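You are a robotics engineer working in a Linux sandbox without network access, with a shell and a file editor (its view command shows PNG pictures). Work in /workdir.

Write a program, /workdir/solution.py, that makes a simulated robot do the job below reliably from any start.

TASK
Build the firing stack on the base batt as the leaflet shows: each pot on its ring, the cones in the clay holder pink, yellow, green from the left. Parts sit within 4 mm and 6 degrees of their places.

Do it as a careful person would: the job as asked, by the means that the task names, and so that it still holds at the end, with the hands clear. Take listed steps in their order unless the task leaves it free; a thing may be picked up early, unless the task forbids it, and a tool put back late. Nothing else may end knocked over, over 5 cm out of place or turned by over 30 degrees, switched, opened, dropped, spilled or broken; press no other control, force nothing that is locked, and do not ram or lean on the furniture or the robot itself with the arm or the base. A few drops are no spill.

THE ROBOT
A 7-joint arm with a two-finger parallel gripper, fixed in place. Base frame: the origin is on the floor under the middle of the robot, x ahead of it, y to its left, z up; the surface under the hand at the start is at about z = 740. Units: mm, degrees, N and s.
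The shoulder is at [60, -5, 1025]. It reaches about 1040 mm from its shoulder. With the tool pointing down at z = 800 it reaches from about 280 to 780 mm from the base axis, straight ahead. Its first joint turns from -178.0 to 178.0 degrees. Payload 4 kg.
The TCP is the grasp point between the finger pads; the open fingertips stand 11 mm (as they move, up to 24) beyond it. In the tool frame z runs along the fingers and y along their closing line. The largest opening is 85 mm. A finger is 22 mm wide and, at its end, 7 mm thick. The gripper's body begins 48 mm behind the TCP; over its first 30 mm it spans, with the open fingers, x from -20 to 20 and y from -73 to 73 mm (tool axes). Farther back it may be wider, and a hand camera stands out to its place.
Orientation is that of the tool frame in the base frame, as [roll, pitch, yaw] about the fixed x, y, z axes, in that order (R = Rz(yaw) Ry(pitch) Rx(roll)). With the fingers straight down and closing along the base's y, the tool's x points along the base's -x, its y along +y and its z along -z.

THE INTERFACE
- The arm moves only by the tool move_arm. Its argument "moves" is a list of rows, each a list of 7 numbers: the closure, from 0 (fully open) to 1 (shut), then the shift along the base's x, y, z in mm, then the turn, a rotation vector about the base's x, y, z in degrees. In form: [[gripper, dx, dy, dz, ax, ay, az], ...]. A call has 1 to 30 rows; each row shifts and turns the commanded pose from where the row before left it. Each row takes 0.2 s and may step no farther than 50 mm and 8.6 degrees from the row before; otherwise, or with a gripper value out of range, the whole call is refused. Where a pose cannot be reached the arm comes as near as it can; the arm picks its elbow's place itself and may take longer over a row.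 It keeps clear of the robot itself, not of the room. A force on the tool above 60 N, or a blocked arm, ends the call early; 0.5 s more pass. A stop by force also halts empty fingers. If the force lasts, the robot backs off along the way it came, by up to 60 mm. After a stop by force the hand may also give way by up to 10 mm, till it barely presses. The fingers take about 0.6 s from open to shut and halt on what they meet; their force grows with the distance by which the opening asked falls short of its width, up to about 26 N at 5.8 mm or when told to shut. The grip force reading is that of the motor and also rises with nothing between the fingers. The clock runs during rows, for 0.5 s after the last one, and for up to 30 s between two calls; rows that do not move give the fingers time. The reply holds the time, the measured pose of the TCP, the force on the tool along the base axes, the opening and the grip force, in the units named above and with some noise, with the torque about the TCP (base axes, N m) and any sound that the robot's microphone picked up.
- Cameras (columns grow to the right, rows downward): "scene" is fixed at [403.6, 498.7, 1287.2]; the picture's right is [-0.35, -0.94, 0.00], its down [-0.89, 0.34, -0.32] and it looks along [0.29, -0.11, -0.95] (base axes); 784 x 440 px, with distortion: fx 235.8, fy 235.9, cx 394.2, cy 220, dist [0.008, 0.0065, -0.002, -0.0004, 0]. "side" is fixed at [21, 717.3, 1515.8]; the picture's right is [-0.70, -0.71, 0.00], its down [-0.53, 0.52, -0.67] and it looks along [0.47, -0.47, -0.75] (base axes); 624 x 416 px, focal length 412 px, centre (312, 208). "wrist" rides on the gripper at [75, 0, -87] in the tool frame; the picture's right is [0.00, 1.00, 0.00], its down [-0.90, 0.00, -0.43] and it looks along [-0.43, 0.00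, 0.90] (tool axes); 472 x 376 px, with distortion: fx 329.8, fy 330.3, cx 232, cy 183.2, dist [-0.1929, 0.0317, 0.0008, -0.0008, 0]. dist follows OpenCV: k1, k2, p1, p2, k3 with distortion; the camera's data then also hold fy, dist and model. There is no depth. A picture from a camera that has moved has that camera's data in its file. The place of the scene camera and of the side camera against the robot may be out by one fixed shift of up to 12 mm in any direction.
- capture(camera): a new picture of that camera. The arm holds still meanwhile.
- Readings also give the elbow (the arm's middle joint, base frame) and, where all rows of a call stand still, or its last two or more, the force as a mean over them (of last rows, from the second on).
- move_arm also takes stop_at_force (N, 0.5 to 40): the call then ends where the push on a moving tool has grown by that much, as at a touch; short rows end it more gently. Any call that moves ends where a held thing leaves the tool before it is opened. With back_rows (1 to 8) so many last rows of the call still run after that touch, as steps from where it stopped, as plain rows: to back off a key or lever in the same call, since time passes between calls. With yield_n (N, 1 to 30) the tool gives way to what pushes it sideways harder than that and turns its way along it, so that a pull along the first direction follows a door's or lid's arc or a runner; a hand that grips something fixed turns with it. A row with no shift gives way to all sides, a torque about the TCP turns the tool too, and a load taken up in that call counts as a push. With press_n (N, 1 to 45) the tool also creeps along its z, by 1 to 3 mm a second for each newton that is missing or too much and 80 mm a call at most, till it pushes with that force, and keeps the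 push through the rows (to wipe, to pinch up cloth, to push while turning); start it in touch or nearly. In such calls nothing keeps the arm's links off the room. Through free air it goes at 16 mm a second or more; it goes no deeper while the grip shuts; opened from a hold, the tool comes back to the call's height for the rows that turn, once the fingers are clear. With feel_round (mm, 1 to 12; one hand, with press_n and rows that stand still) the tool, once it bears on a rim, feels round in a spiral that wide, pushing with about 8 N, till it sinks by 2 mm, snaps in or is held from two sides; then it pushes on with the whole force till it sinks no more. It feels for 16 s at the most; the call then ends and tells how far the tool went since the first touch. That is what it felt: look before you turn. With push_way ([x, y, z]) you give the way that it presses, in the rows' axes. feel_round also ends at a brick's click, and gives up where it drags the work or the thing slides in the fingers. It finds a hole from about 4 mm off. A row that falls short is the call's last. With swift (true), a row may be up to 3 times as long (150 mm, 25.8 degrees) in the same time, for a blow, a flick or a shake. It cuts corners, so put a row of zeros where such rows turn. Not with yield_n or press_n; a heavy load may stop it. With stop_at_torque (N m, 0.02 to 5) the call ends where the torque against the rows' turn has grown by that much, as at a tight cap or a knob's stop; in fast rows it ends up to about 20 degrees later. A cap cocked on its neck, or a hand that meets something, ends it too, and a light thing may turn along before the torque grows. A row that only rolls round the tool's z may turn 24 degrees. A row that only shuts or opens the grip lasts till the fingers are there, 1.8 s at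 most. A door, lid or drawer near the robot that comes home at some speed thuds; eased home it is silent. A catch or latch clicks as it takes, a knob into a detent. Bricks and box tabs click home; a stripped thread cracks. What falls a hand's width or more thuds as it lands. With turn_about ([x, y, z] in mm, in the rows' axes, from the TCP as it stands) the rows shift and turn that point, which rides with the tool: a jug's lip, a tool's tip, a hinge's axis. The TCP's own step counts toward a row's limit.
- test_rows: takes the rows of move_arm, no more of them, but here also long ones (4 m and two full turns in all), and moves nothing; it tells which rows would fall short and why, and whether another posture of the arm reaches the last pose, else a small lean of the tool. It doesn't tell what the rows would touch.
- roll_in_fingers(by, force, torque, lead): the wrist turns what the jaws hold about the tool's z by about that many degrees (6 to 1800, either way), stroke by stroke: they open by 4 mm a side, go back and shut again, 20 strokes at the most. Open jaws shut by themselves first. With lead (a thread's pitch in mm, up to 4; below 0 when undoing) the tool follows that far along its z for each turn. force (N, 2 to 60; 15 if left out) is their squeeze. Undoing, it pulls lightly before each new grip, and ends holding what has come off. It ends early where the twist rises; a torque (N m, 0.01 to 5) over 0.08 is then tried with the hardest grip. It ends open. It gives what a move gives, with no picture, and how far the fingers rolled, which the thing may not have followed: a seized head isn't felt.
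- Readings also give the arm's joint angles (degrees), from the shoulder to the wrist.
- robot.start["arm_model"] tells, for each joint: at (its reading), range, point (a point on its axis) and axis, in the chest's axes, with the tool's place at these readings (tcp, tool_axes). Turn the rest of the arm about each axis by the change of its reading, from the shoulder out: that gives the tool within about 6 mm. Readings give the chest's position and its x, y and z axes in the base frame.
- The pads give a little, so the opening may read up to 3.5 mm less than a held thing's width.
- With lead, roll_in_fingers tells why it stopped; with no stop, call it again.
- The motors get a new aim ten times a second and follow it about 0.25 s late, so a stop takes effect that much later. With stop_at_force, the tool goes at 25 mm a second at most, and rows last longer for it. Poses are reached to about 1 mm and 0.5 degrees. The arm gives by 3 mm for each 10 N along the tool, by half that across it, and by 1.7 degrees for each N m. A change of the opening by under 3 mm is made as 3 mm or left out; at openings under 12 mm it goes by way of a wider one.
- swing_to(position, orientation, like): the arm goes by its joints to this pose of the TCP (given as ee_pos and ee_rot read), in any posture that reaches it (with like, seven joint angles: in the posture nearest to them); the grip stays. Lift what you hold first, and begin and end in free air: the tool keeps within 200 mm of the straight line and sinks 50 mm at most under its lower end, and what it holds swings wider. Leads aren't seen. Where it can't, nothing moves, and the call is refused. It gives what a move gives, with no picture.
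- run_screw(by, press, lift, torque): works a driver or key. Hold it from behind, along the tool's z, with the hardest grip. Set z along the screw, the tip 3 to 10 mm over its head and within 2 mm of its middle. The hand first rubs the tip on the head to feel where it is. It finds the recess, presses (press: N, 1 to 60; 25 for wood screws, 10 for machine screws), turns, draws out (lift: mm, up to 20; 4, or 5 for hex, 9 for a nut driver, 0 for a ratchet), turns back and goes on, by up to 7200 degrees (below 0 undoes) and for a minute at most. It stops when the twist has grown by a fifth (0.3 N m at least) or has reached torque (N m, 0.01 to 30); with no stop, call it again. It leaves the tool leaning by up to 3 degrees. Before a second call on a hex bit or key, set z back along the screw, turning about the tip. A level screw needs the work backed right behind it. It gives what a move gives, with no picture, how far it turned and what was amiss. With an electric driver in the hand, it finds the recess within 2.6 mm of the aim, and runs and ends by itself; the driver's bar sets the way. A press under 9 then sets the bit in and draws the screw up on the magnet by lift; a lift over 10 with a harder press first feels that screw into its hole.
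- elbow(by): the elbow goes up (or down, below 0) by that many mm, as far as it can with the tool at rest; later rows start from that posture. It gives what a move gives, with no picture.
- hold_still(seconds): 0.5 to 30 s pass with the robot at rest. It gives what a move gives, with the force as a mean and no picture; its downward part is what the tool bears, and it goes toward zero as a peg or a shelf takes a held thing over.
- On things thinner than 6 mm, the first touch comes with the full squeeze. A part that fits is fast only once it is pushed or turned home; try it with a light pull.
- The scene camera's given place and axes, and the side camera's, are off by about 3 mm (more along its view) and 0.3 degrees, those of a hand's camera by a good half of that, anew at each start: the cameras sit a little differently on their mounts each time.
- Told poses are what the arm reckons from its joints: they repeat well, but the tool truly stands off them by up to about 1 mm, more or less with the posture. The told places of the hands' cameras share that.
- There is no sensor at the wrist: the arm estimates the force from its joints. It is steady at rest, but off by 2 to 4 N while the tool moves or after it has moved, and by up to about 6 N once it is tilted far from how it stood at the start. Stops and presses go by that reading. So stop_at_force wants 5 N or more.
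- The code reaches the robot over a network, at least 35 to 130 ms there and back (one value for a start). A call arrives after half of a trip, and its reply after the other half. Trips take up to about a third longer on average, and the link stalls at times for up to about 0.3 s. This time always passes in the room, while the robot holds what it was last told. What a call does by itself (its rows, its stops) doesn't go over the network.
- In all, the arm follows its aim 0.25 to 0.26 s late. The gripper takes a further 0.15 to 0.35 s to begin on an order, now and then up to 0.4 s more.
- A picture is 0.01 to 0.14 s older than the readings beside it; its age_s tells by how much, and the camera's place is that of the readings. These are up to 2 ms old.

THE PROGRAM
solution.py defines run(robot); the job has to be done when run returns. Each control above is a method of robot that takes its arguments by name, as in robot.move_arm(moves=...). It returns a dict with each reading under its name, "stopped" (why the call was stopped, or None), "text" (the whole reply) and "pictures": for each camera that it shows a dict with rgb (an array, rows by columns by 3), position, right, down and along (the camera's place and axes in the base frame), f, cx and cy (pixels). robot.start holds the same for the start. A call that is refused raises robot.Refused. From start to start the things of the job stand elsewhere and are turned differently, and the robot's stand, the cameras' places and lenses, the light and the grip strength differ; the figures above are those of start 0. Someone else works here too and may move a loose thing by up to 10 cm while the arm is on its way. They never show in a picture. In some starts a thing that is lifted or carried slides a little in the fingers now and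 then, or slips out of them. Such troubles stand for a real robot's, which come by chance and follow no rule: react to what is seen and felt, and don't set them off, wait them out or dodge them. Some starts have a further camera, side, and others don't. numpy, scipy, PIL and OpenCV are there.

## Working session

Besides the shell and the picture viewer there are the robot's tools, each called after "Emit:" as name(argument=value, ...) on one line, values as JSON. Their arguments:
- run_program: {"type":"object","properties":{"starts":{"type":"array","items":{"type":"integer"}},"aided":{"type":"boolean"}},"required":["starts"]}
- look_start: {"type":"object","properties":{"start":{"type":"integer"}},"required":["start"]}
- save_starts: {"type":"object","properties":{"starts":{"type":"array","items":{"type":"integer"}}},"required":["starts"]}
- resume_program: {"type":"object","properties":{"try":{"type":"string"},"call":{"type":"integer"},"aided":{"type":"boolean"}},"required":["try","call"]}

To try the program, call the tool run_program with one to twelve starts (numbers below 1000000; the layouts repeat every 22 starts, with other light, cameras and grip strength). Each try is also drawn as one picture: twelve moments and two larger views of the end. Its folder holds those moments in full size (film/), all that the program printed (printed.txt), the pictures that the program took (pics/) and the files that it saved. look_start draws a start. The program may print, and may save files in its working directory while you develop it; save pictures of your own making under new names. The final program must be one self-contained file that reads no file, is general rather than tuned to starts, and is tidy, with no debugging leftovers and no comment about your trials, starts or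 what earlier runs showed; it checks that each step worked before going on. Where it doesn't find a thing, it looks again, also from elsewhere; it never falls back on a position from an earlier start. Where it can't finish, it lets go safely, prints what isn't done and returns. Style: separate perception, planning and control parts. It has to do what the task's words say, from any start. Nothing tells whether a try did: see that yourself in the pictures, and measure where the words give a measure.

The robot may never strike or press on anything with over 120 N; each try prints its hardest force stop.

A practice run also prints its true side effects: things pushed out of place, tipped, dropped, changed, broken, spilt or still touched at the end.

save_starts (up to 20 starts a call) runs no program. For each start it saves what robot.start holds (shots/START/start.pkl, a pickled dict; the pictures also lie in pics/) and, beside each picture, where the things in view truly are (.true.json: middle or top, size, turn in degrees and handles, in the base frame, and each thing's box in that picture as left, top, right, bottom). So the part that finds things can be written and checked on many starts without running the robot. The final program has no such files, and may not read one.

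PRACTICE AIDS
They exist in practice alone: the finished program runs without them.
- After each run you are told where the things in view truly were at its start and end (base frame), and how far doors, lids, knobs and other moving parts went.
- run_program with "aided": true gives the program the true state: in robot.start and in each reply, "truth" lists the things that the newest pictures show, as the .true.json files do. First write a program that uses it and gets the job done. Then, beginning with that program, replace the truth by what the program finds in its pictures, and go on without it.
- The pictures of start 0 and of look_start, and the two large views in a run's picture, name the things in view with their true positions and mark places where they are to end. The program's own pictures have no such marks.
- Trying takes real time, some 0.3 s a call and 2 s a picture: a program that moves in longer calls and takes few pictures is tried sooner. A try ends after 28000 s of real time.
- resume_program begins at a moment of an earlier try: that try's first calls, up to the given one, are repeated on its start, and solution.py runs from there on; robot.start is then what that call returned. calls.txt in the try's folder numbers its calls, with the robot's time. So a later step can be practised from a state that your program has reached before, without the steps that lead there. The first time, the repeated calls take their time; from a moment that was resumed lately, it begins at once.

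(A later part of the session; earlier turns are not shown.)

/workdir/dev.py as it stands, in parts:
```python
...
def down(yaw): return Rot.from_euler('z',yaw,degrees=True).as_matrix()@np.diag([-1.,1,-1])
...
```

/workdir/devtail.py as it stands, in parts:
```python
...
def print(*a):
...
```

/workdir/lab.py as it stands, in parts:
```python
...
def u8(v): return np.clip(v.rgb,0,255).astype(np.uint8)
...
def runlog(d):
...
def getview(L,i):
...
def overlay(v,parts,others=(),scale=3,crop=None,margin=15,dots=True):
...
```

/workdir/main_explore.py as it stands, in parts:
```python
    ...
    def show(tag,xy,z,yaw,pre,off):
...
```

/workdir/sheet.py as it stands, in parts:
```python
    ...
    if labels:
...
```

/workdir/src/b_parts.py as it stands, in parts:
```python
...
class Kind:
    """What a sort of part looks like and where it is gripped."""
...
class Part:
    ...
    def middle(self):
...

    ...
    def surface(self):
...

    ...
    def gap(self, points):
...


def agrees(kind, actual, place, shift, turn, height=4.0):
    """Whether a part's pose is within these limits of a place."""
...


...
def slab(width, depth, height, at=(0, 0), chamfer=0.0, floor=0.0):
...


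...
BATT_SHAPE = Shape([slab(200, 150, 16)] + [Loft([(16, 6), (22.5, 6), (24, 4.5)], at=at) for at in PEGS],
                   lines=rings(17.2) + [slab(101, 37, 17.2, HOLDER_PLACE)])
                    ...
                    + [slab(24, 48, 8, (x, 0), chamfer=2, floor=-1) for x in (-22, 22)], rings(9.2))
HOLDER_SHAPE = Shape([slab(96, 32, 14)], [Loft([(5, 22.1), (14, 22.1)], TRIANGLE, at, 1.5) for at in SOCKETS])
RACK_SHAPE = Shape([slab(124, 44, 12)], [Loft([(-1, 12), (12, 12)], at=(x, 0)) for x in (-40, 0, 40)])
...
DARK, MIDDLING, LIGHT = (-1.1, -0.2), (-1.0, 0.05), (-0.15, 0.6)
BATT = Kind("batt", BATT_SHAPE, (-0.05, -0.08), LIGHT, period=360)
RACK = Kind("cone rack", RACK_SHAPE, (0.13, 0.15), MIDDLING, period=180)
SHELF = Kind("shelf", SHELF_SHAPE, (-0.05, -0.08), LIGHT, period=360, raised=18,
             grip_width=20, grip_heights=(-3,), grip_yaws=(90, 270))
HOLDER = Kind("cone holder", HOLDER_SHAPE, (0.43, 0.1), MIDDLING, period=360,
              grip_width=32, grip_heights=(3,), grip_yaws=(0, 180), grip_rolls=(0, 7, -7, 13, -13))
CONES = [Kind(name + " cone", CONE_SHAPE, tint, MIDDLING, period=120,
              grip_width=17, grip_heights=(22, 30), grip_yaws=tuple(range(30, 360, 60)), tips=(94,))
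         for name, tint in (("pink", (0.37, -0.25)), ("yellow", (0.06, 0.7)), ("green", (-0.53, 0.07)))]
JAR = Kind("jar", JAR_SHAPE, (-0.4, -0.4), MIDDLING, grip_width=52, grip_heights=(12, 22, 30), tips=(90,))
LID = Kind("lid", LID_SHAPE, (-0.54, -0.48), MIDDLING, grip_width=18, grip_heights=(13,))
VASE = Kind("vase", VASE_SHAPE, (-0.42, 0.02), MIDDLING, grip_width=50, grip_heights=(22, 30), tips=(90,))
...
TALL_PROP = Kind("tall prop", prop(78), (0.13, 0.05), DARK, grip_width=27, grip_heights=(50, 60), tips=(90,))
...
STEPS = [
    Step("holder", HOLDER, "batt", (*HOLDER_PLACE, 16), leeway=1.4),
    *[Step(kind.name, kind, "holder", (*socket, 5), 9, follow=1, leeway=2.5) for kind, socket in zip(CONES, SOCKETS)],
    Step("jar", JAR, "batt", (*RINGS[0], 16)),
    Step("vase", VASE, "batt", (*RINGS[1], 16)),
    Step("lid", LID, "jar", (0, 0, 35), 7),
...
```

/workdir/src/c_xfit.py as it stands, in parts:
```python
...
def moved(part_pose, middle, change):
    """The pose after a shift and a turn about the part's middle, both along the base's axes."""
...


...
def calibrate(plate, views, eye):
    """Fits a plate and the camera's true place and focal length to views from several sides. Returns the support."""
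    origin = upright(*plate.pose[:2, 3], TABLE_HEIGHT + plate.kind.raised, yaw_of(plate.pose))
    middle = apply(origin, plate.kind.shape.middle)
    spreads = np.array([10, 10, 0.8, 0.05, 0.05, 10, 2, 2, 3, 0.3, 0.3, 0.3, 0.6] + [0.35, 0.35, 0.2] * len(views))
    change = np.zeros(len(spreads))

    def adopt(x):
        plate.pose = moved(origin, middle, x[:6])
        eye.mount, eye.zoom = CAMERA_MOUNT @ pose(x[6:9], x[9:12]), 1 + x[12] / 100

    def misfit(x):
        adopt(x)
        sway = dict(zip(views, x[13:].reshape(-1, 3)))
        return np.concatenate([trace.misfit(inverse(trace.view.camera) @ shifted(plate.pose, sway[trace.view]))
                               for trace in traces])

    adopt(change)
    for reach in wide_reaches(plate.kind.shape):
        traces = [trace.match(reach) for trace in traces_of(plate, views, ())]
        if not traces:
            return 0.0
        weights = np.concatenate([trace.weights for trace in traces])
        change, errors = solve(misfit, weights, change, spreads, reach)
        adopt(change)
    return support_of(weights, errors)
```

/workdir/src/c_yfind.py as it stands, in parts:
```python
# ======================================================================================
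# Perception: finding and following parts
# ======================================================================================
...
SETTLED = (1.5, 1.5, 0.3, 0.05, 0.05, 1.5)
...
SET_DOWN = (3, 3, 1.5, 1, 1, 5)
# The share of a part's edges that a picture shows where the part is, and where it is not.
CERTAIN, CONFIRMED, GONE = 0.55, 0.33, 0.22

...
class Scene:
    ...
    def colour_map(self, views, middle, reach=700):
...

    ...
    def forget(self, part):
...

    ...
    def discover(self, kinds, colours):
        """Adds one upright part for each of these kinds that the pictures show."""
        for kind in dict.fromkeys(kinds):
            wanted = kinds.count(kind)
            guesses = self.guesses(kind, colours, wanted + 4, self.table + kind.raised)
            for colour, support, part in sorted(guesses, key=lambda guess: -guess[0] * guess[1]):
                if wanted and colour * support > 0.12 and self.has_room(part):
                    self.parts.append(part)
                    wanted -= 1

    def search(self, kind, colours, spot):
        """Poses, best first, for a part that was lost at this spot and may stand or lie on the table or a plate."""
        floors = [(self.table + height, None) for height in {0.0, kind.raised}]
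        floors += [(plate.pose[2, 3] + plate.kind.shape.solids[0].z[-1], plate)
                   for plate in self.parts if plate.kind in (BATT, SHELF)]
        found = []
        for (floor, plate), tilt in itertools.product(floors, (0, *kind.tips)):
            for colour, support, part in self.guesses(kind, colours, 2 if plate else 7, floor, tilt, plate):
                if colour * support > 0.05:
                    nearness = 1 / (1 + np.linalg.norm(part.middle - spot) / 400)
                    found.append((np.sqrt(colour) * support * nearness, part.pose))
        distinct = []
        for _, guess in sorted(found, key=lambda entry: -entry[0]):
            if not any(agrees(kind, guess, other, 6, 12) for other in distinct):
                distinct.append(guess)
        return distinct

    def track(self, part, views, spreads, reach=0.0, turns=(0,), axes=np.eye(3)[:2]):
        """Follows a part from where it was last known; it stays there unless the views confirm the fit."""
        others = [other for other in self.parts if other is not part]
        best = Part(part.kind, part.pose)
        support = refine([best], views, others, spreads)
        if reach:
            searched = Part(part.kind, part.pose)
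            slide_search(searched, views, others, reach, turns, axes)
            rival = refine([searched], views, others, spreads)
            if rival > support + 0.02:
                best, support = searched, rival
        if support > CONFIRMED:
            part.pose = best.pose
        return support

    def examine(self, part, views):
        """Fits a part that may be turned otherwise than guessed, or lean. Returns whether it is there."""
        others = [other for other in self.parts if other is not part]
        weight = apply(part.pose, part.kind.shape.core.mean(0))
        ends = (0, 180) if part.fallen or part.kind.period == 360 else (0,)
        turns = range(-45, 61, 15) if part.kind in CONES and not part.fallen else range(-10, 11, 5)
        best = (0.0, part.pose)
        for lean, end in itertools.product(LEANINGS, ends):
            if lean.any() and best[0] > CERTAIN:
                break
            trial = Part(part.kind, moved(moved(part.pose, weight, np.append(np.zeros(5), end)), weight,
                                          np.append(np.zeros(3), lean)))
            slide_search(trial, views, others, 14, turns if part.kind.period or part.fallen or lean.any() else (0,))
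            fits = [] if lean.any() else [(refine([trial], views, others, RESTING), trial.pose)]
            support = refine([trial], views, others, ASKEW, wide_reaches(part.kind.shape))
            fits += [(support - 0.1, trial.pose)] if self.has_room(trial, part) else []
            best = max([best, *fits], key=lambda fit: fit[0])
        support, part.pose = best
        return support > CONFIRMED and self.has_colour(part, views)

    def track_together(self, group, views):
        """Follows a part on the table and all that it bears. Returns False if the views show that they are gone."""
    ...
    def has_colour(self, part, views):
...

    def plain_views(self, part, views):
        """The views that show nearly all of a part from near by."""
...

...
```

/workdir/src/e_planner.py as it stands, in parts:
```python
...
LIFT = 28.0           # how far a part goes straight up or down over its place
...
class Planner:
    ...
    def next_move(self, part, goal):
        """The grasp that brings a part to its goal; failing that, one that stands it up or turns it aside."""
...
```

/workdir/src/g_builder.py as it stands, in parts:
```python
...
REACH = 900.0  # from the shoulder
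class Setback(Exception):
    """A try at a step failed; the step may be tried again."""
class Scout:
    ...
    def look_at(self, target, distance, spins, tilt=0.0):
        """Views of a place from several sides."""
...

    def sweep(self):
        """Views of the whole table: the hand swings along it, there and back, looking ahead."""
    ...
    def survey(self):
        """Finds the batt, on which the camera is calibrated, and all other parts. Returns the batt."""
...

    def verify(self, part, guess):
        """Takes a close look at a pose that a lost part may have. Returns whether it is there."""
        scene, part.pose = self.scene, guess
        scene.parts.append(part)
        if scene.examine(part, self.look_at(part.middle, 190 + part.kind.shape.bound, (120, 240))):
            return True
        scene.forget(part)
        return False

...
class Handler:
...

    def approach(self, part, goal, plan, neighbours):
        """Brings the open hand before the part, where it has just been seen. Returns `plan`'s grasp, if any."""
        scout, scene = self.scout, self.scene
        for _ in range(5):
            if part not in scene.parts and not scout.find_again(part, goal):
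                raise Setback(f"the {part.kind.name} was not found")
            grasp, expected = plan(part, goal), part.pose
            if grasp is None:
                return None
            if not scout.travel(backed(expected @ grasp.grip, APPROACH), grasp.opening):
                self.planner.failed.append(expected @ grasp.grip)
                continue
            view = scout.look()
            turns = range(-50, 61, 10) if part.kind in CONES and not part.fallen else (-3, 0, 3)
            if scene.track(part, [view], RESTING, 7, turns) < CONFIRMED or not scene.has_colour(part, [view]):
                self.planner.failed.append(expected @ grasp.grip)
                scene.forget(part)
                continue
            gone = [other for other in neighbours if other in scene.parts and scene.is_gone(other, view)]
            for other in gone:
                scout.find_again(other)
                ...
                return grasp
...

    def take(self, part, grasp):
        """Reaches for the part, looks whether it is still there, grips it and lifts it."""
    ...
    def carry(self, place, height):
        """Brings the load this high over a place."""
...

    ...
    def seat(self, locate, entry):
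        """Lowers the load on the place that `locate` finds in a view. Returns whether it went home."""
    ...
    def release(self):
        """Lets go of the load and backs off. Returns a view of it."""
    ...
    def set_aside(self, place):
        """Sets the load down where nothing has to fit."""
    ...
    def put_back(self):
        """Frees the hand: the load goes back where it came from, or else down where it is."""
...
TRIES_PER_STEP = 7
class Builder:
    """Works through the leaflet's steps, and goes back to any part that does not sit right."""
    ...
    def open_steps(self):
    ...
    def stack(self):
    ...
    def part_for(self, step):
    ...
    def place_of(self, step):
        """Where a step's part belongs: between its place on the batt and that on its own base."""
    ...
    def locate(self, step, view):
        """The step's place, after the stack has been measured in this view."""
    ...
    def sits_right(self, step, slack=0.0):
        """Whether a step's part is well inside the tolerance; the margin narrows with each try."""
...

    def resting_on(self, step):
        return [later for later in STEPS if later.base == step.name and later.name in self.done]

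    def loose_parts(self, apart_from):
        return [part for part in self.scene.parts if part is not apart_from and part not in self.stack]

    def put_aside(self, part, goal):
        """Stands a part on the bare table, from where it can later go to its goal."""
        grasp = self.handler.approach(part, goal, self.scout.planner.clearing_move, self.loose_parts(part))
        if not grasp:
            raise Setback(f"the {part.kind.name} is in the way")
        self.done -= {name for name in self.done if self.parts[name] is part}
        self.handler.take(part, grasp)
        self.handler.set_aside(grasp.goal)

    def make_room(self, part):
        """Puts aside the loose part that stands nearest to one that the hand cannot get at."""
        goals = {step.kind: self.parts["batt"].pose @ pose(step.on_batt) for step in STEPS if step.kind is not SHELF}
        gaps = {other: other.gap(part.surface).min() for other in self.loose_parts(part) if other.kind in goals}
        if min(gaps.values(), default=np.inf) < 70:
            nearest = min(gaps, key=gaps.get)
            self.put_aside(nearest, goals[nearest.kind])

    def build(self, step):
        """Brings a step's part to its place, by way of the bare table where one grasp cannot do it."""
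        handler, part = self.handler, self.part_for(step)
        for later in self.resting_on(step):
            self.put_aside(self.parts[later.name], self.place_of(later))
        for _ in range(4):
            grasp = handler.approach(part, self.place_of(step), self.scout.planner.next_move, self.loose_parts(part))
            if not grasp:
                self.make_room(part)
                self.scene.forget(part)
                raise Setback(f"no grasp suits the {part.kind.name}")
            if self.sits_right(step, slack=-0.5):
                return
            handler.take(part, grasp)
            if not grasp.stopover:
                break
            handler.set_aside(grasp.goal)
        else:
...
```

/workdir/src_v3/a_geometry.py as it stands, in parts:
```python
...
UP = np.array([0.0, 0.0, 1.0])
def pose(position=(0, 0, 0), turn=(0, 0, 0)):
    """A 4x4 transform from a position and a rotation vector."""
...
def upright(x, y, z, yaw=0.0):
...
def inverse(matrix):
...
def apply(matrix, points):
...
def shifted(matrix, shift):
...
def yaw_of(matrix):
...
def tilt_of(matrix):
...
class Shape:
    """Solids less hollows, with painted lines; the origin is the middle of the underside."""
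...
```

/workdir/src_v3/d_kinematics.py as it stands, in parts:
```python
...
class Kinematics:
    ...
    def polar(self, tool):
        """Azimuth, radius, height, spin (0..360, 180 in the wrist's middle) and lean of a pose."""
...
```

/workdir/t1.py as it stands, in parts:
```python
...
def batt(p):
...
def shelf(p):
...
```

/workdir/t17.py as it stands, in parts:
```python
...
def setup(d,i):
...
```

```bash
cd /workdir && ls runs/031_start770019 runs/031_start770019/film | head -40; grep -n "" runs/031_start770019/notes.txt | sed -n '/shelf w/,+40p' | cut -c1-170 | head -70; cat t17.py lab.py
```

```text
runs/031_start770019:
calls.txt
film
film.png
log.pkl
notes.txt
pics
printed.txt
solution.py

runs/031_start770019/film:
00_0s.png
01_40s.png
02_91s.png
03_134s.png
04_194s.png
05_279s.png
06_385s.png
07_542s.png
08_752s.png
09_881s.png
10_1032s.png
11_1190s.png
235: 367.9 v106 take shelf w 20.1 cost 0.1 lean 0 polar (19 654 808 194) q (8 64 -32 51 30 72 0) 
236: 370.9 v106   move STOP stopped in row 12: the held thing left the tool; left (-24.4 3.3 -10.0) F (-0.3 1.7 1.2) w 0.0 
237: 373.4 v106 ## lower shelf: the shelf slipped out of the fingers
238: 382.4 v108   stack ok s0.27 d (0.0 0.0 0.3) (0.0 0.0 -0.0)
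239: 382.4 v108   track is_amiss tall prop LOST s0.08 d (0.0 0.0 0.0) (-0.0 0.0 -0.0)
240: 382.4 v108 is_amiss True back tall prop (0.2 0.7 1.4)(0.2 -0.1 0.0) 
241: 382.4 v108 ## back tall prop: out of place
242: 382.4 v108   track is_amiss tall prop ok s0.67 d (-0.4 -0.0 -0.4) (0.0 0.0 0.0)
243: 382.4 v108 is_amiss False right tall prop (0.2 0.4 0.8)(0.2 -0.2 0.0) 
244: 382.4 v108   track is_amiss tall prop ok s0.78 d (-0.0 -0.1 -0.3) (-0.1 0.0 0.0)
245: 382.4 v108 is_amiss False left tall prop (0.1 -0.6 1.0)(0.0 0.1 -0.0) 
246: 382.4 v108   track is_amiss lid ok s0.54 d (-4.8 3.4 -0.1) (-0.1 0.1 0.0)
247: 382.4 v108 is_amiss True lid (-5.7 0.7 0.6)(-0.4 0.2 0.0) 
248: 382.4 v108 ## lid: out of place
249: 382.4 v108   track is_amiss vase LOST s0.10 d (0.0 0.0 0.0) (-0.0 0.0 0.0)
250: 382.4 v108 is_amiss True vase (0.5 0.5 1.1)(-0.1 -0.0 -0.0) 
251: 382.4 v108 ## vase: out of place
252: 382.4 v108 is_amiss False jar (-1.8 0.6 1.3)(0.6 0.2 -0.0) 
253: 382.4 v108   track is_amiss green cone LOST s0.23 d (0.0 0.0 0.0) (0.0 -0.0 -0.0)
254: 382.4 v108 is_amiss False green cone (0.3 0.6 -0.0)(0.6 0.1 -1.0) 
255: 382.4 v108   track is_amiss yellow cone LOST s0.15 d (0.0 0.0 0.0) (0.0 -0.0 -0.0)
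256: 382.4 v108 is_amiss True yellow cone (-0.2 -0.2 0.9)(0.4 -0.0 1.1) 
257: 382.4 v108 ## yellow cone: out of place
258: 382.4 v108   track is_amiss pink cone LOST s0.13 d (0.0 0.0 0.0) (0.0 0.0 -0.0)
259: 382.4 v108 is_amiss True pink cone (-0.1 -0.1 0.9)(0.5 0.0 2.9) 
260: 382.4 v108 ## pink cone: out of place
261: 382.4 v108 is_amiss False holder (-0.2 2.4 0.7)(0.3 -0.4 0.4) 
262: 382.4 v108 inspect open 13 
263: 385.3 v109   track approach pink cone ok s0.46 d (9.7 4.9 -0.0) (-0.0 0.0 10.7)
264: 394.2 v112 search pink cone [('(320 297 756)', 0), ('(311 314 762)', 94), ('(307 311 746)', 94)] [7s cpu]
265: 406.8 v114   track examine pink cone LOST s0.16 d (0.0 0.0 0.0) (0.0 -0.0 0.0)
266: 406.8 v114   track examine pink cone LOST s0.13 d (0.0 0.0 0.0) (0.0 -0.0 0.0)
267: 412.5 v116   track examine pink cone LOST s0.22 d (0.0 0.0 0.0) (0.0 -0.0 -0.0)
268: 412.5 v116   track examine pink cone LOST s0.28 d (0.0 0.0 0.0) (0.0 -0.0 -0.0)
269: 412.5 v116   track examine pink cone LOST s0.16 d (0.0 0.0 0.0) (-0.0 -0.0 0.0)
270: 412.5 v116   track examine pink cone LOST s0.12 d (0.0 0.0 0.0) (-0.0 -0.0 0.0)
271: 418.0 v118   track examine pink cone LOST s0.17 d (0.0 0.0 0.0) (-0.0 -0.0 -0.0)
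272: 418.0 v118   track examine pink cone LOST s0.18 d (0.0 0.0 0.0) (-0.0 -0.0 -0.0)
273: 418.0 v118   track examine pink cone LOST s0.15 d (0.0 0.0 0.0) (-0.0 0.0 -0.0)
274: 418.0 v118   track examine pink cone LOST s0.18 d (0.0 0.0 0.0) (-0.0 0.0 -0.0)
275: 456.9 v132 search pink cone [('(320 297 756)', 0), ('(362 254 762)', 94), ('(337 283 762)', 94)] [9s cpu]
from lab import *
def setup(d,i):
    L=runlog(d); S=Scene(); S.parts=parts_of(L['views'][i]['parts']); S.table=S.parts[0].pose[2,3]; S.bare_spots=L['spots']; S.eye=Eye(*L['views'][i]['eye'])
    K=Kinematics(L['start']); return L,S,K,Planner(K,S)
def why(P,part,place,grip,opening,rise):
    tool=place@grip; st=[P.arm.strain(at) for at in (tool, shifted(tool, rise * UP), backed(tool, APPROACH))]
    hand=apply(tool,hand_points(opening)); way=np.vstack([hand - tool[:3, 2] * back for back in (0, 12, 30, APPROACH)])
    return f"strain {np.round(st,1)} post {np.round(P.arm.posture(tool))} spin {P.arm.polar(tool)[3]:.0f} low {hand[:,2].min()-P.scene.table:.1f} room {P.clearance(way,(part,)):.1f} self {part.kind.shape.gap(apply(inverse(place), way)).min():.1f}"
if __name__=='__main__':
    L,S,K,P=setup('017_start23',20)
    h=Part(HOLDER,upright(179,-708,740,-169)); S.parts=[p for p in S.parts if p.kind is not HOLDER]+[h]
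    print([(p.kind.name,p.pose[:2,3].round(),round(yaw_of(p.pose))) for p in S.parts if np.linalg.norm(p.middle-h.middle)<170])
    for style,g in grips_on(h,S.table): print(round(style,1),why(P,h,h.pose,g,43,LIFT))
    ims=[u8(getview(L,i)) for i in (24,25)]
    cv2.imwrite('v/a.png',np.hstack(ims)[...,::-1])
import glob,pickle,time,sys
from sheet import sheet
for f in sorted(glob.glob('/workdir/src/*.py')): exec(compile(open(f).read(),f,'exec'))
np.set_printoptions(suppress=True,precision=2,linewidth=200)
SURVEYS={int(d.split('start')[1]):d for d in glob.glob('/workdir/runs/007_*')+glob.glob('/workdir/runs/009_*')}
def eepose(r): return pose(r['ee_pos'],Rotation.from_euler('xyz',r['ee_rot'],degrees=True).as_rotvec(degrees=True))
def load(s,mount=None):
    D=pickle.load(open(SURVEYS[s]+'/log.pkl','rb')); mount=mount or Eye(CAMERA_MOUNT)
    V=[(t,View(p,eepose(r),r['width'],mount)) for t,p,r in D['log']]
    S=Scene(); S.eye=mount; S.learn_table([v for t,v in V[:2]])
    return [v for t,v in V if t[0]=='survey'],[v for t,v in V if t[0]=='batt'],D['truth'],D['start']
def u8(v): return np.clip(v.rgb,0,255).astype(np.uint8)
from scipy.spatial import cKDTree
def kinds(): return {k.name:k for k in LOOSE_THINGS+[BATT]}
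def runlog(d):
    L=pickle.load(open(f'/workdir/runs/{d}/log.pkl','rb')); return L
def getview(L,i):
    e=L['views'][i]; v=View(e['picture'],e['tool'],e['opening'],Eye(*e['eye'])); v.index=i; return v
def parts_of(lst): K=kinds(); return [Part(K[n],p) for n,p in lst]
def overlay(v,parts,others=(),scale=3,crop=None,margin=15,dots=True):
    trs=[Trace(v,p,[o for o in others if o is not p]) for p in parts]; trs=[t.match(2) for t in trs if len(t)>0]
    if crop is None and trs:
        px=np.vstack([t.pixels for t in trs]); lo=np.maximum(px.min(0)-margin,0).astype(int); hi=np.minimum(px.max(0)+margin,PICTURE_SIZE).astype(int)
    elif crop is None or crop=='all': lo,hi=np.zeros(2,int),np.array(PICTURE_SIZE)
    else: lo,hi=np.array(crop[:2]),np.array(crop[2:])
    im=cv2.resize(u8(v)[lo[1]:hi[1],lo[0]:hi[0]],None,fx=scale,fy=scale,interpolation=cv2.INTER_CUBIC)
    for t in trs if dots else []:
        for p,w,q in zip(t.pixels,t.weights,t.targets):
            c=((p-lo+.5)*scale-.5)*16; cv2.circle(im,(int(c[0]),int(c[1])),int(max(12,scale*7)),(0,255,0) if w>.3 and np.linalg.norm(p-q)<.8 else (255,0,255),-1,cv2.LINE_AA,4)
    return im
def shapefit(make,items,P,reaches=(4,3,2,2,1.5),pose_sig=None):
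    """make(dict)->Shape; items: list of (view,group,pose,others); each group gets x,y(,z) offsets"""
    groups=sorted({g for v,g,T,o in items}); P=dict(P)
    for g in groups:
        for a,s in zip('xyz',pose_sig or (3,3,.4)): P[f'_{a}{g}']=(0,s)
    names=list(P); x0=np.array([P[k][0] for k in names],float); sig=np.array([P[k][1] for k in names],float); x=x0.copy()
    def place(x):
        d=dict(zip(names,x)); sh=make(d); return sh,[shifted(T,[d['_'+a+str(g)] for a in 'xyz']) for v,g,T,o in items]
    key=lambda S:np.c_[S[:,:3],S[:,3:6]*5,S[:,6:12]*2]
    def alls(sh,eye): return np.vstack([sh.fixed]+[l.limbs(eye) for l in sh.solids])
    for reach in reaches:
        sh,Ts=place(x); K=Kind('x',sh,(0,0),(0,0)); trs=[]
        for (v,g,T0,o),T in zip(items,Ts):
            t=Trace(v,Part(K,T),o)
            if len(t)<8: trs.append(None); continue
            t.match(reach); A=alls(sh,apply(inverse(T),v.camera[:3,3])); t.S=A[cKDTree(A[:,:3]).query(t.points)[1]]; trs.append(t)
        def res(x):
            sh,Ts=place(x); out=[]
            for t,T in zip(trs,Ts):
                if t is None: continue
                A=alls(sh,apply(inverse(T),t.view.camera[:3,3])); j=cKDTree(key(A)).query(key(t.S))[1]; p=A[j,:3]; p=p+A[j,3:6]*((t.S[:,:3]-p)*A[j,3:6]).sum(1)[:,None]
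                out.append(((t.view.project(apply(T,p))-t.targets)*t.normals).sum(1))
            return np.concatenate(out)
        r0=res(x); J=np.stack([(res(x+np.eye(len(x))[i]*.03)-r0)/.03 for i in range(len(x))],1); w0=np.concatenate([t.weights for t in trs if t]); d=np.zeros(len(x))
        for it in range(6):
            r=r0+J@d; c=reach*(1 if it==0 else .4); w=w0/(1+(r/c)**2)**2; A=J.T@(J*w[:,None])+np.diag(1/sig**2); d=-np.linalg.solve(A,J.T@(w*r0)+(x-x0)/sig**2)
        x=x+d
    r=r0+J@d; sd=np.sqrt(np.diag(np.linalg.inv(A)))
    print('rms',round(np.sqrt((w*r*r).sum()/w.sum()),3),'sup',round(np.mean(w0*np.exp(-r*r)),2),' '.join(f'{k}={a:.2f}({b:.2f})' for k,a,b in zip(names,x,sd) if k[0]!='_' or k[1]=='z'))
    return place(x)
```

View /workdir/runs/031_start770019/film/05_279s.png

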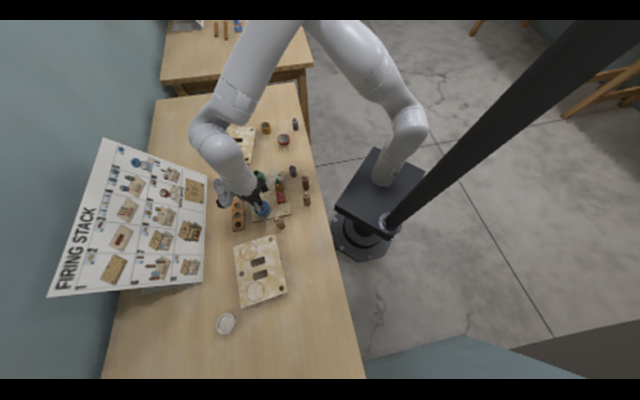

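```bash
cd /workdir && python3 - <<'E'
from lab import *
L=runlog('031_start770019')
cv2.imwrite('v/a.png',np.hstack([u8(getview(L,i)) for i in (107,108,110)])[...,::-1])
for t in L['views'][112]['truth']: print(t['name'],t['centre'],t['yaw'],t['tilt'])
E
grep -n "left the tool" runs/031_start770019/calls.txt | head -3
```

```text
base batt [405.0, 330.0, 752.0] -44.0 0
tall kiln prop [424.0, 232.0, 803.0] -29.0 0
tall kiln prop [393.0, 363.0, 769.0] -63.0 90
tall kiln prop [306.0, 347.0, 803.0] 136.0 0
short kiln prop [525.0, -21.0, 773.0] -108.0 0
short kiln prop [778.0, 28.0, 773.0] 95.0 0
short kiln prop [382.0, 193.0, 773.0] -77.0 0
slotted shelf [253.0, 563.0, 762.0] -39.0 0
slotted shelf [513.0, 350.0, 769.0] -56.0 13
cone holder [354.0, 285.0, 763.0] -50.0 0
firing cone [328.0, 300.0, 790.0] -171.0 17
firing cone [353.0, 282.0, 790.0] -170.0 0
firing cone [367.0, 258.0, 791.0] -50.0 17
salt jar [370.0, 397.0, 777.0] 18.0 0
salt jar lid [369.0, 397.0, 804.0] -120.0 0
bud vase [400.0, 295.0, 789.0] -36.0 0
```

View /workdir/v/a.png

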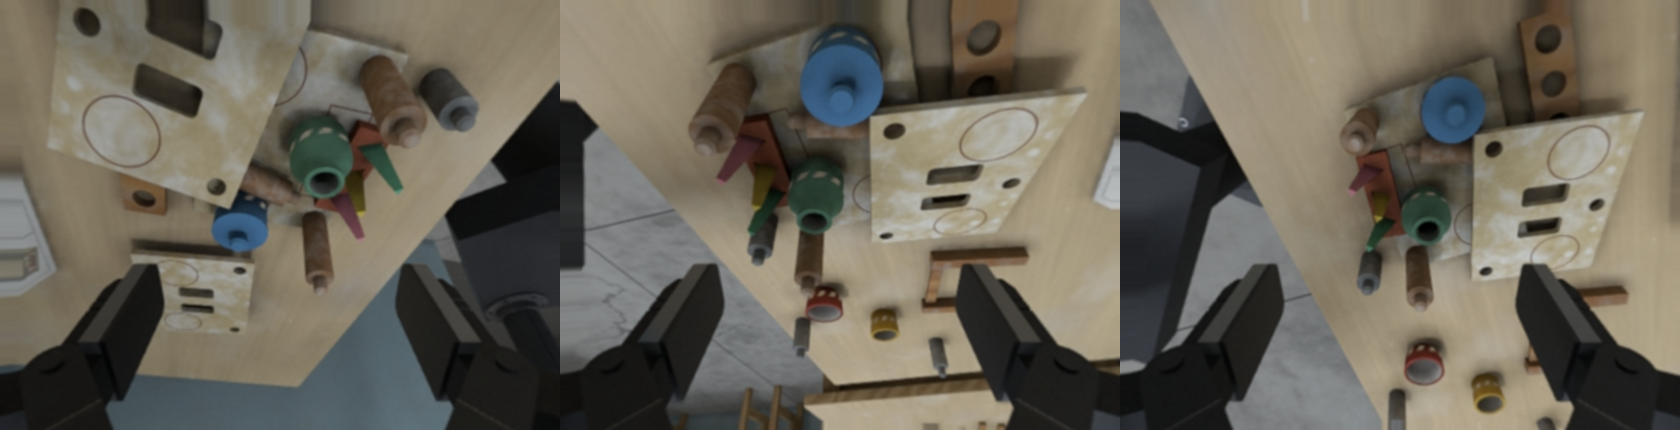

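```bash
cd /workdir && cp -r src src_v4 && python3 - <<'E'
import glob,re,collections,numpy as np
A=collections.defaultdict(list); N=collections.Counter(); 
for d in glob.glob('runs/025_*')+glob.glob('runs/031_*'):
    if d.endswith('770019') or d.endswith('4402'): continue
    L=open(d+'/notes.txt').read().split('\n')
    for i,l in enumerate(L):
        m=re.search(r'is_amiss (True|False) ([a-z ]+) \(',l)
        if m:
            s=re.search(r'track is_amiss .* s(\d\.\d+)',L[i-1])
            if s: A[m[2]].append(float(s[1]))
            else: N[m[2]]+=1
            if m[1]=='True': print(d,l)
for k in sorted(set(A)|set(N)): print(k,len(A[k]),N[k],np.round(np.sort(A[k])[:6],2), np.round(np.median(A[k]),2) if A[k] else '')
E
```

```text
runs/025_start2200  300.2 v88  is_amiss True yellow cone (-0.8 -1.7 1.1)(-0.4 1.1 -8.4) 
back short prop 21 0 [0.67 0.71 0.72 0.75 0.76 0.77] 0.79
back tall prop 22 0 [0.75 0.75 0.76 0.78 0.78 0.78] 0.82
bowl 21 0 [0.74 0.75 0.78 0.79 0.81 0.81] 0.84
cup 21 0 [0.75 0.77 0.78 0.8  0.82 0.82] 0.83
dish 23 0 [0.36 0.37 0.39 0.39 0.39 0.4 ] 0.42
green cone 27 0 [0.65 0.81 0.82 0.83 0.83 0.84] 0.87
holder 14 13 [0.66 0.66 0.69 0.72 0.73 0.73] 0.74
jar 4 23 [0.82 0.89 0.89 0.89] 0.89
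left short prop 21 0 [0.65 0.75 0.77 0.77 0.77 0.78] 0.8
left tall prop 23 0 [0.62 0.68 0.7  0.71 0.71 0.73] 0.77
lid 23 0 [0.5  0.51 0.52 0.54 0.54 0.55] 0.57
lower shelf 21 0 [0.71 0.72 0.72 0.73 0.73 0.75] 0.77
pink cone 27 0 [0.53 0.58 0.58 0.63 0.64 0.67] 0.71
right short prop 21 0 [0.67 0.77 0.78 0.78 0.81 0.83] 0.86
right tall prop 23 0 [0.67 0.76 0.78 0.81 0.82 0.84] 0.88
top shelf 21 0 [0.72 0.73 0.75 0.75 0.75 0.75] 0.77
vase 24 0 [0.68 0.69 0.72 0.73 0.74 0.74] 0.77
yellow cone 27 0 [0.65 0.67 0.68 0.68 0.68 0.7 ] 0.76
```

```bash
cd /workdir && python3 - <<'E'
import re
def sub(f,a,b):
    s=open(f).read(); assert s.count(a)==1,(f,a,s.count(a)); open(f,'w').write(s.replace(a,b))
P='src/b_parts.py'
sub(P,'''HOLDER_SHAPE = Shape(''','''STAND_SHAPE = Shape([slab(16, 120, 18, (x, 1)) for x in (-60, 60)] + [slab(104, 16, 18, (0, -47))])
HOLDER_SHAPE = Shape(''')
sub(P,'''SHELF = Kind("shelf"''','''STAND = Kind("shelf stand", STAND_SHAPE, (0.13, 0.15), MIDDLING, period=360)
SHELF = Kind("shelf"''')
sub(P,'grip_heights=(-3,), grip_yaws=(90, 270)','grip_heights=(-3, 1), grip_yaws=(90, 270)')

F='src/c_yfind.py'
sub(F,'CERTAIN, CONFIRMED, GONE = 0.55, 0.33, 0.22','CERTAIN, CLEAR, CONFIRMED, GONE = 0.55, 0.45, 0.33, 0.22')
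sub(F,'''        """Adds one upright part for each of these kinds that the pictures show."""''','''        """Adds one upright part for each of these kinds that the pictures show, and the stand under a shelf."""''')
sub(F,'''                    self.parts.append(part)
                    wanted -= 1
''','''                    self.parts.append(part)
                    if kind is SHELF:
                        self.parts.append(Part(STAND, shifted(part.pose, -kind.raised * UP)))
                    wanted -= 1

    def floors(self, kind):
        """The heights at which a part may have come to rest, each with the plate that would have to bear it."""
        if kind is SHELF:
            top = max(part.surface[:, 2].max() for part in self.parts)
            return [(height, None) for height in np.arange(self.table, top + 1, kind.raised)]
        return [(self.table, None)] + [(plate.pose[2, 3] + plate.kind.shape.solids[0].z[-1], plate)
                                       for plate in self.parts if plate.kind in (BATT, SHELF)]
''')
sub(F,'''        """Poses, best first, for a part that was lost at this spot and may stand or lie on the table or a plate."""
        floors = [(self.table + height, None) for height in {0.0, kind.raised}]
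        floors += [(plate.pose[2, 3] + plate.kind.shape.solids[0].z[-1], plate)
                   for plate in self.parts if plate.kind in (BATT, SHELF)]
        found = []
        for (floor, plate), tilt in itertools.product(floors, (0, *kind.tips)):
''','''        """Poses, best first, for a part that was lost at this spot and may stand or lie anywhere."""
        found = []
        for (floor, plate), tilt in itertools.product(self.floors(kind), (0, *kind.tips)):
''')
sub(F,'''Returns whether it is there."""
        others''','''Returns the support."""
        others''')
sub(F,'''(support - 0.1, trial.pose)''','''(support - (0.15 if lean.any() else 0.1), trial.pose)''')
sub(F,'''        return support > CONFIRMED and self.has_colour(part, views)''','''        return support if self.has_colour(part, views) else 0.0''')
E
cat > t40.py <<'E'
from t17 import *
L,S,K,P=setup('031_start770019',110)
keep=lambda p: p.kind is BATT or np.linalg.norm(p.middle[:2]-(405,330))>115 or p.kind is TALL_PROP and p.pose[0,3]<440
S.parts=[p for p in S.parts if keep(p)]
print([(p.kind.name,p.middle.round()) for p in S.parts if p.kind in (SHELF,TALL_PROP)])
H=[t for t in L['tracks'] if t['kind']=='shelf' and t['by']=='take'][0]['after']
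S.parts+= [Part(STAND,shifted(h,-18*UP)) for h in [H]+[p.pose for p in S.parts if p.kind is SHELF]]
V=[getview(L,i) for i in (110,111,112)]
for v in V: v.eye=S.eye
C=S.colour_map(V,np.array([405,330,740.]),280)
last={SHELF:(430,330,870),TALL_PROP:(445,371,756),LID:(375,393,791),VASE:(469,300,756),JAR:(375,393,756),CONES[2]:(392,273,761),CONES[1]:(369,290,761),CONES[0]:(348,311,761),HOLDER:(371,295,756)}
found=[]
for kind,at in last.items():
    t=time.time(); G=S.search(kind,C,np.array([*at[:2],740.]))
    print(kind.name,[(g[:3,3].round().tolist(),round(tilt_of(g))) for g in G[:5]],round(time.time()-t))
    best=(CONFIRMED,None)
    for g in ([upright(*at,-44)] if kind is LID else [])+G[:3]:
        t=time.time(); p=Part(kind,g); W=[V[0],V[2]]; s=S.examine(p,W)
        print('   ',round(s,2),p.middle.round(),round(yaw_of(p.pose)),round(tilt_of(p.pose)),round(time.time()-t))
        if s>best[0]: best=(s,p)
        if s>CERTAIN: break
    if best[1]: found.append(best[1]); S.parts.append(best[1])
pickle.dump([(p.kind.name,p.pose) for p in S.parts],open('wreck.pkl','wb'))
cv2.imwrite('v/a.png',np.hstack([overlay(v,found+[p for p in S.parts if p.kind is STAND],S.parts,2,crop=(60,0,520,380)) for v in (V[0],V[2])])[...,::-1])
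E
python3 t40.py
```

```text
[('shelf', array([252., 564., 763.])), ('tall prop', array([306., 347., 804.])), ('tall prop', array([424., 231., 804.]))]
shelf [([270.0, 547.0, 794.0], 0), ([296.0, 559.0, 776.0], 0), ([283.0, 535.0, 812.0], 0), ([513.0, 348.0, 776.0], 0), ([517.0, 349.0, 758.0], 0)] 9
    0.35 [281. 538. 798.] -39 0 5
    0.4 [296. 559. 780.] 51 0 5
    0.41 [281. 572. 821.] 147 54 6
tall prop [([346.0, 325.0, 769.0], 90), ([362.0, 346.0, 769.0], 90)] 6
    0.0 [393. 365. 769.] 135 90 6
    0.0 [393. 365. 769.] 135 90 6
lid [([365.0, 399.0, 756.0], 0), ([378.0, 392.0, 756.0], 0)] 0
    0.57 [369. 398. 805.] -44 0 0
vase [([400.0, 295.0, 756.0], 0), ([389.0, 282.0, 781.0], 90)] 5
    0.58 [400. 295. 789.] 0 0 0
jar [([367.0, 398.0, 756.0], 0), ([381.0, 409.0, 782.0], 90), ([379.0, 383.0, 782.0], 90)] 6
    0.53 [369. 398. 777.] 0 0 2
    0.34 [367. 393. 782.] -43 90 5
    0.27 [367. 398. 782.] -153 90 5
green cone [([358.0, 250.0, 756.0], 0), ([390.0, 282.0, 762.0], 94), ([371.0, 240.0, 762.0], 94), ([358.0, 247.0, 740.0], 0)] 6
    0.67 [366. 256. 791.] 72 16 0
yellow cone [([663.0, 68.0, 746.0], 94), ([351.0, 284.0, 756.0], 0), ([655.0, 77.0, 746.0], 94), ([360.0, 255.0, 762.0], 94), ([379.0, 242.0, 762.0], 94)] 4
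    0.0 [658.  50. 741.] 140 115 2
    0.37 [354. 277. 792.] 73 16 3
    0.75 [675.  47. 743.] 54 105 0
pink cone [([320.0, 297.0, 756.0], 0), ([311.0, 314.0, 762.0], 94), ([318.0, 300.0, 740.0], 0), ([316.0, 332.0, 762.0], 94), ([313.0, 290.0, 740.0], 0)] 6
    0.45 [326. 302. 792.] 70 14 3
    0.0 [330. 293. 761.] 32 97 4
    0.37 [312. 299. 772.] 119 7 3
cone holder [([354.0, 285.0, 756.0], 0), ([373.0, 262.0, 756.0], 0)] 1
    0.63 [354. 285. 763.] -50 0 0
```

View /workdir/v/a.png

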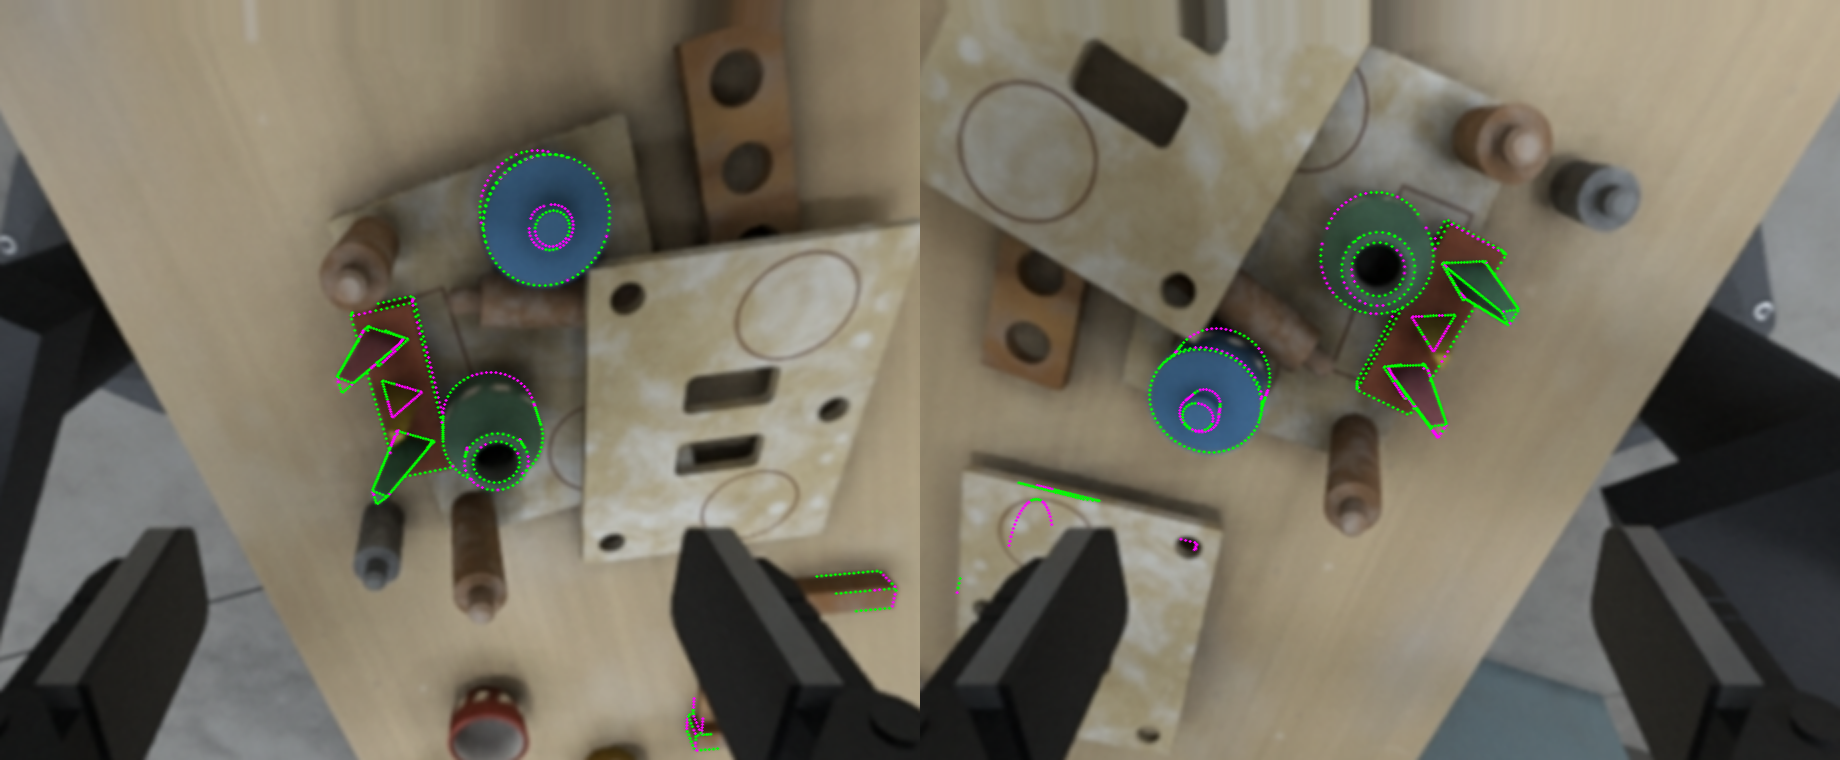

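```bash
cd /workdir && cat > ed.py <<'E'
def sub(f,a,b):
    f='/workdir/'+f; s=open(f).read(); assert s.count(a)==1,(f,a,s.count(a)); open(f,'w').write(s.replace(a,b))
def between(f,a,b,new):
    f='/workdir/'+f; s=open(f).read(); assert s.count(a)==1,(f,a,s.count(a)); i=s.index(a); j=s.index(b,i+1) if b else len(s); open(f,'w').write(s[:i]+new+s[j:])
E
python3 - <<'E'
from ed import *
F='src/c_yfind.py'
between(F,'''                    found.append((np.sqrt(colour)''','''    def track(self''','''                    found.append((np.sqrt(colour) * support * nearness, part))
        distinct = []
        for _, part in sorted(found, key=lambda entry: -entry[0]):
            alike = [other.middle for other in distinct if other.fallen == part.fallen]
            if all(np.linalg.norm(part.middle - middle) > 0.4 * kind.shape.radius for middle in alike):
                distinct.append(part)
        return [part.pose for part in distinct]

''')
G='src/g_builder.py'
between(G,'''    def verify(self''','''# ======================================================================================
# Control: handling''','''    def verify(self, kind, guesses):
        """Takes a close look at the first few poses that a lost part may have. Returns the best support and pose."""
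        scene, best = self.scene, (0.0, None)
        for guess in [guess for guess in guesses if self.kinematics.polar(guess)[1] < REACH][:3]:
            part = Part(kind, guess)
            scene.parts.append(part)
            views = self.look_at(part.middle, 190 + kind.shape.bound, (120, 240))
            scene.forget(part)
            best = max(best, (scene.examine(part, views), part.pose), key=lambda fit: fit[0])
            if best[0] > CERTAIN:
                break
        return best

    def find_again(self, part, goal=None):
        """Looks for a part at its goal, round where it was last known, then all over. Returns whether it was found."""
        scene, kind = self.scene, part.kind
        scene.forget(part)
        spot = np.append(part.pose[:2, 3], scene.table)
        near_goal = goal is not None and agrees(kind, part.pose, goal, 10, 20, height=50)
        support, found = self.verify(kind, [goal] if near_goal else [])
        if support < CLEAR:
            colours = scene.colour_map(self.look_at(spot, 370, (110, 180, 250)), spot, 280)
            support, found = max((support, found), self.verify(kind, scene.search(kind, colours, spot)),
                                 key=lambda fit: fit[0])
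        if support < CONFIRMED:
            support, found = self.verify(kind, scene.search(kind, scene.colour_map(self.sweep(), self.middle), spot))
        if support > CONFIRMED:
            part.pose = found
            scene.parts.append(part)
        return support > CONFIRMED


''')
sub(G,'''    def approach(self, part, goal, plan, neighbours):
        """Brings the open hand before the part, where it has just been seen. Returns `plan`'s grasp, if any."""''','''    def approach(self, part, goal, neighbours):
        """Brings the open hand before the part, where it has just been seen. Returns the grasp, if there is one."""''')
sub(G,'grasp, expected = plan(part, goal), part.pose','grasp, expected = self.planner.next_move(part, goal), part.pose')
between(G,'''    def resting_on(self''',None,'''    def resting_on(self, step):
        return [later for later in STEPS if later.base == step.name and later.name in self.done]

    def reopen(self, step):
        for later in self.resting_on(step):
            self.reopen(later)
        self.done.discard(step.name)

    def loose_parts(self, apart_from=None):
        fixed = [apart_from, *self.stack]
        return [part for part in self.scene.parts if part not in fixed and part.kind is not STAND]

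    def strays(self):
        """The loose parts that lie on or over the batt: a shelf first, then from the top down."""
        frame = inverse(self.parts["batt"].pose)
        over = [part for part in self.loose_parts()
                if (np.abs(apply(frame, part.surface)[:, :2]) < BATT_SHAPE.box[1, :2] - 3).all(1).any()]
        return sorted(over, key=lambda part: (part.kind is not SHELF, -part.surface[:, 2].max()))

    def put_aside(self, part):
        """Moves a part to a free spot. Returns whether there was a grasp for that."""
        grasp = self.handler.approach(part, None, self.loose_parts(part))
        if grasp:
            self.done -= {name for name in self.done if self.parts[name] is part}
            self.handler.take(part, grasp)
            self.handler.set_aside(grasp.goal)
        return grasp is not None

    def make_room(self, part):
        """Puts aside the nearest neighbour of a part that the hand cannot get at."""
        topmost = [self.parts[step.name] for step in self.exposed_steps if not self.resting_on(step)]
        gaps = {other: other.gap(part.surface).min() for other in self.loose_parts(part) + topmost}
        for other in sorted(gaps, key=gaps.get):
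            if gaps[other] > 70 or other.kind is not SHELF and self.put_aside(other):
                return

    def find_lost(self):
        """Looks for the parts that went missing, latest first; those that sit right count as done again."""
        lost = [step for step in STEPS if step.name in self.parts and self.parts[step.name] not in self.scene.parts]
        found = [step for step in reversed(lost) if self.scout.find_again(self.parts[step.name], self.place_of(step))]
        for step in reversed(found):
            if step.kind is not SHELF and step.base in {"batt", *self.done} and self.sits_right(step, slack=0.5):
                self.done.add(step.name)

    def clear_batt(self):
        """Finds what went astray and takes it off the batt, unless it is only the part that is needed next."""
        self.find_lost()
        for _ in STEPS:
            strays = self.strays()
            if not self.open_steps or strays in ([], [self.parts.get(self.open_steps[0].name)]):
                return
            if not any(map(self.put_aside, strays)):
                self.make_room(strays[0])
            if strays[0].kind is SHELF:
                self.find_lost()

    def build(self, step):
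        """Brings a step's part to its place, by way of the bare table where one grasp cannot do it."""
        handler, part = self.handler, self.part_for(step)
        for _ in range(4):
            grasp = handler.approach(part, self.place_of(step), self.loose_parts(part))
            if not grasp:
                self.make_room(part)
                self.scene.forget(part)
                raise Setback(f"no grasp suits the {part.kind.name}")
            if self.sits_right(step, slack=-0.5):
                return
            handler.take(part, grasp)
            if not grasp.stopover:
                break
            handler.set_aside(grasp.goal)
        else:
            raise Setback(f"the {part.kind.name} does not come to lie within reach")
        handler.carry(grasp.goal, step.entry + LIFT)
        if not handler.seat(functools.partial(self.locate, step), step.entry):
            self.scout.planner.failed.append(grasp.goal @ grasp.grip)
            raise Setback(f"the {step.name} does not go home")
        view = handler.release()
        self.locate(step, view)
        if self.scene.track(part, [view], SET_DOWN, 3) < CONFIRMED or not self.sits_right(step):
            raise Setback(f"the {step.name} does not sit right")

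    def find_stack(self):
        """Finds the batt anew, and moves the models of all that stands on it along."""
        batt, *carried = self.stack
        before = batt.pose
        self.scene.parts = [part for part in self.scene.parts if part not in carried]
        if not self.scout.find_again(batt, before):
            self.scene.parts.append(batt)
        for part in carried:
            part.pose = batt.pose @ inverse(before) @ part.pose
        self.scene.parts += carried

    def measure_stack(self):
        """Looks at the stack from both sides and follows it, also where it has been moved. Returns the views."""
        for _ in range(2):
            heights = [part.middle[2] for part in self.stack]
            middle = np.append(self.parts["batt"].middle[:2], (min(heights) + max(heights)) / 2)
            views = self.scout.look_at(middle, 290, (105, 255), tilt=20)
            if self.scene.track_together(self.stack, views) or self.scene.track_together(self.stack[:1], views):
                break
            self.find_stack()
        for part in self.stack:
            self.scene.track(part, views, SETTLED)
        return views

    def inspect(self):
        """Reopens the steps of uncovered parts that are out of place, or that the views do not bear out."""
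        views, unseen = self.measure_stack(), []
        for step in self.exposed_steps:
            part = self.parts[step.name]
            plain = self.scene.plain_views(part, views)
            seen = plain and self.scene.track(part, plain, SET_DOWN, 3) > CLEAR or self.resting_on(step)
            if not seen:
                unseen.append(part)
            if not seen or not self.sits_right(step, slack=2):
                print(f"{step.name}: {'out of place' if seen else 'not seen in its place'}")
                self.reopen(step)
        for part in unseen:
            self.scene.forget(part)

    def run(self):
        self.parts["batt"] = self.scout.survey()
        while self.open_steps and self.tries[self.open_steps[0]] < TRIES_PER_STEP:
            step = self.open_steps[0]
            try:
                self.clear_batt()
                if self.open_steps[:1] != [step]:
                    continue
                self.tries[step] += 1
                self.build(step)
                self.done.add(step.name)
                if SHELF in [following.kind for following in [step] + self.open_steps[:1]]:
                    self.inspect()
            except Setback as setback:
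                print(f"{step.name}: {setback}")
                self.handler.put_back()
                self.inspect()


def run(robot):
    builder = Builder(robot)
    try:
        builder.run()
    except Setback as setback:
        print(setback)
    missing = ", ".join(step.name for step in builder.open_steps)
    print(f"Not done: {missing}." if missing else "The stack is built.")
''')
E
```

```text
(no output)
```

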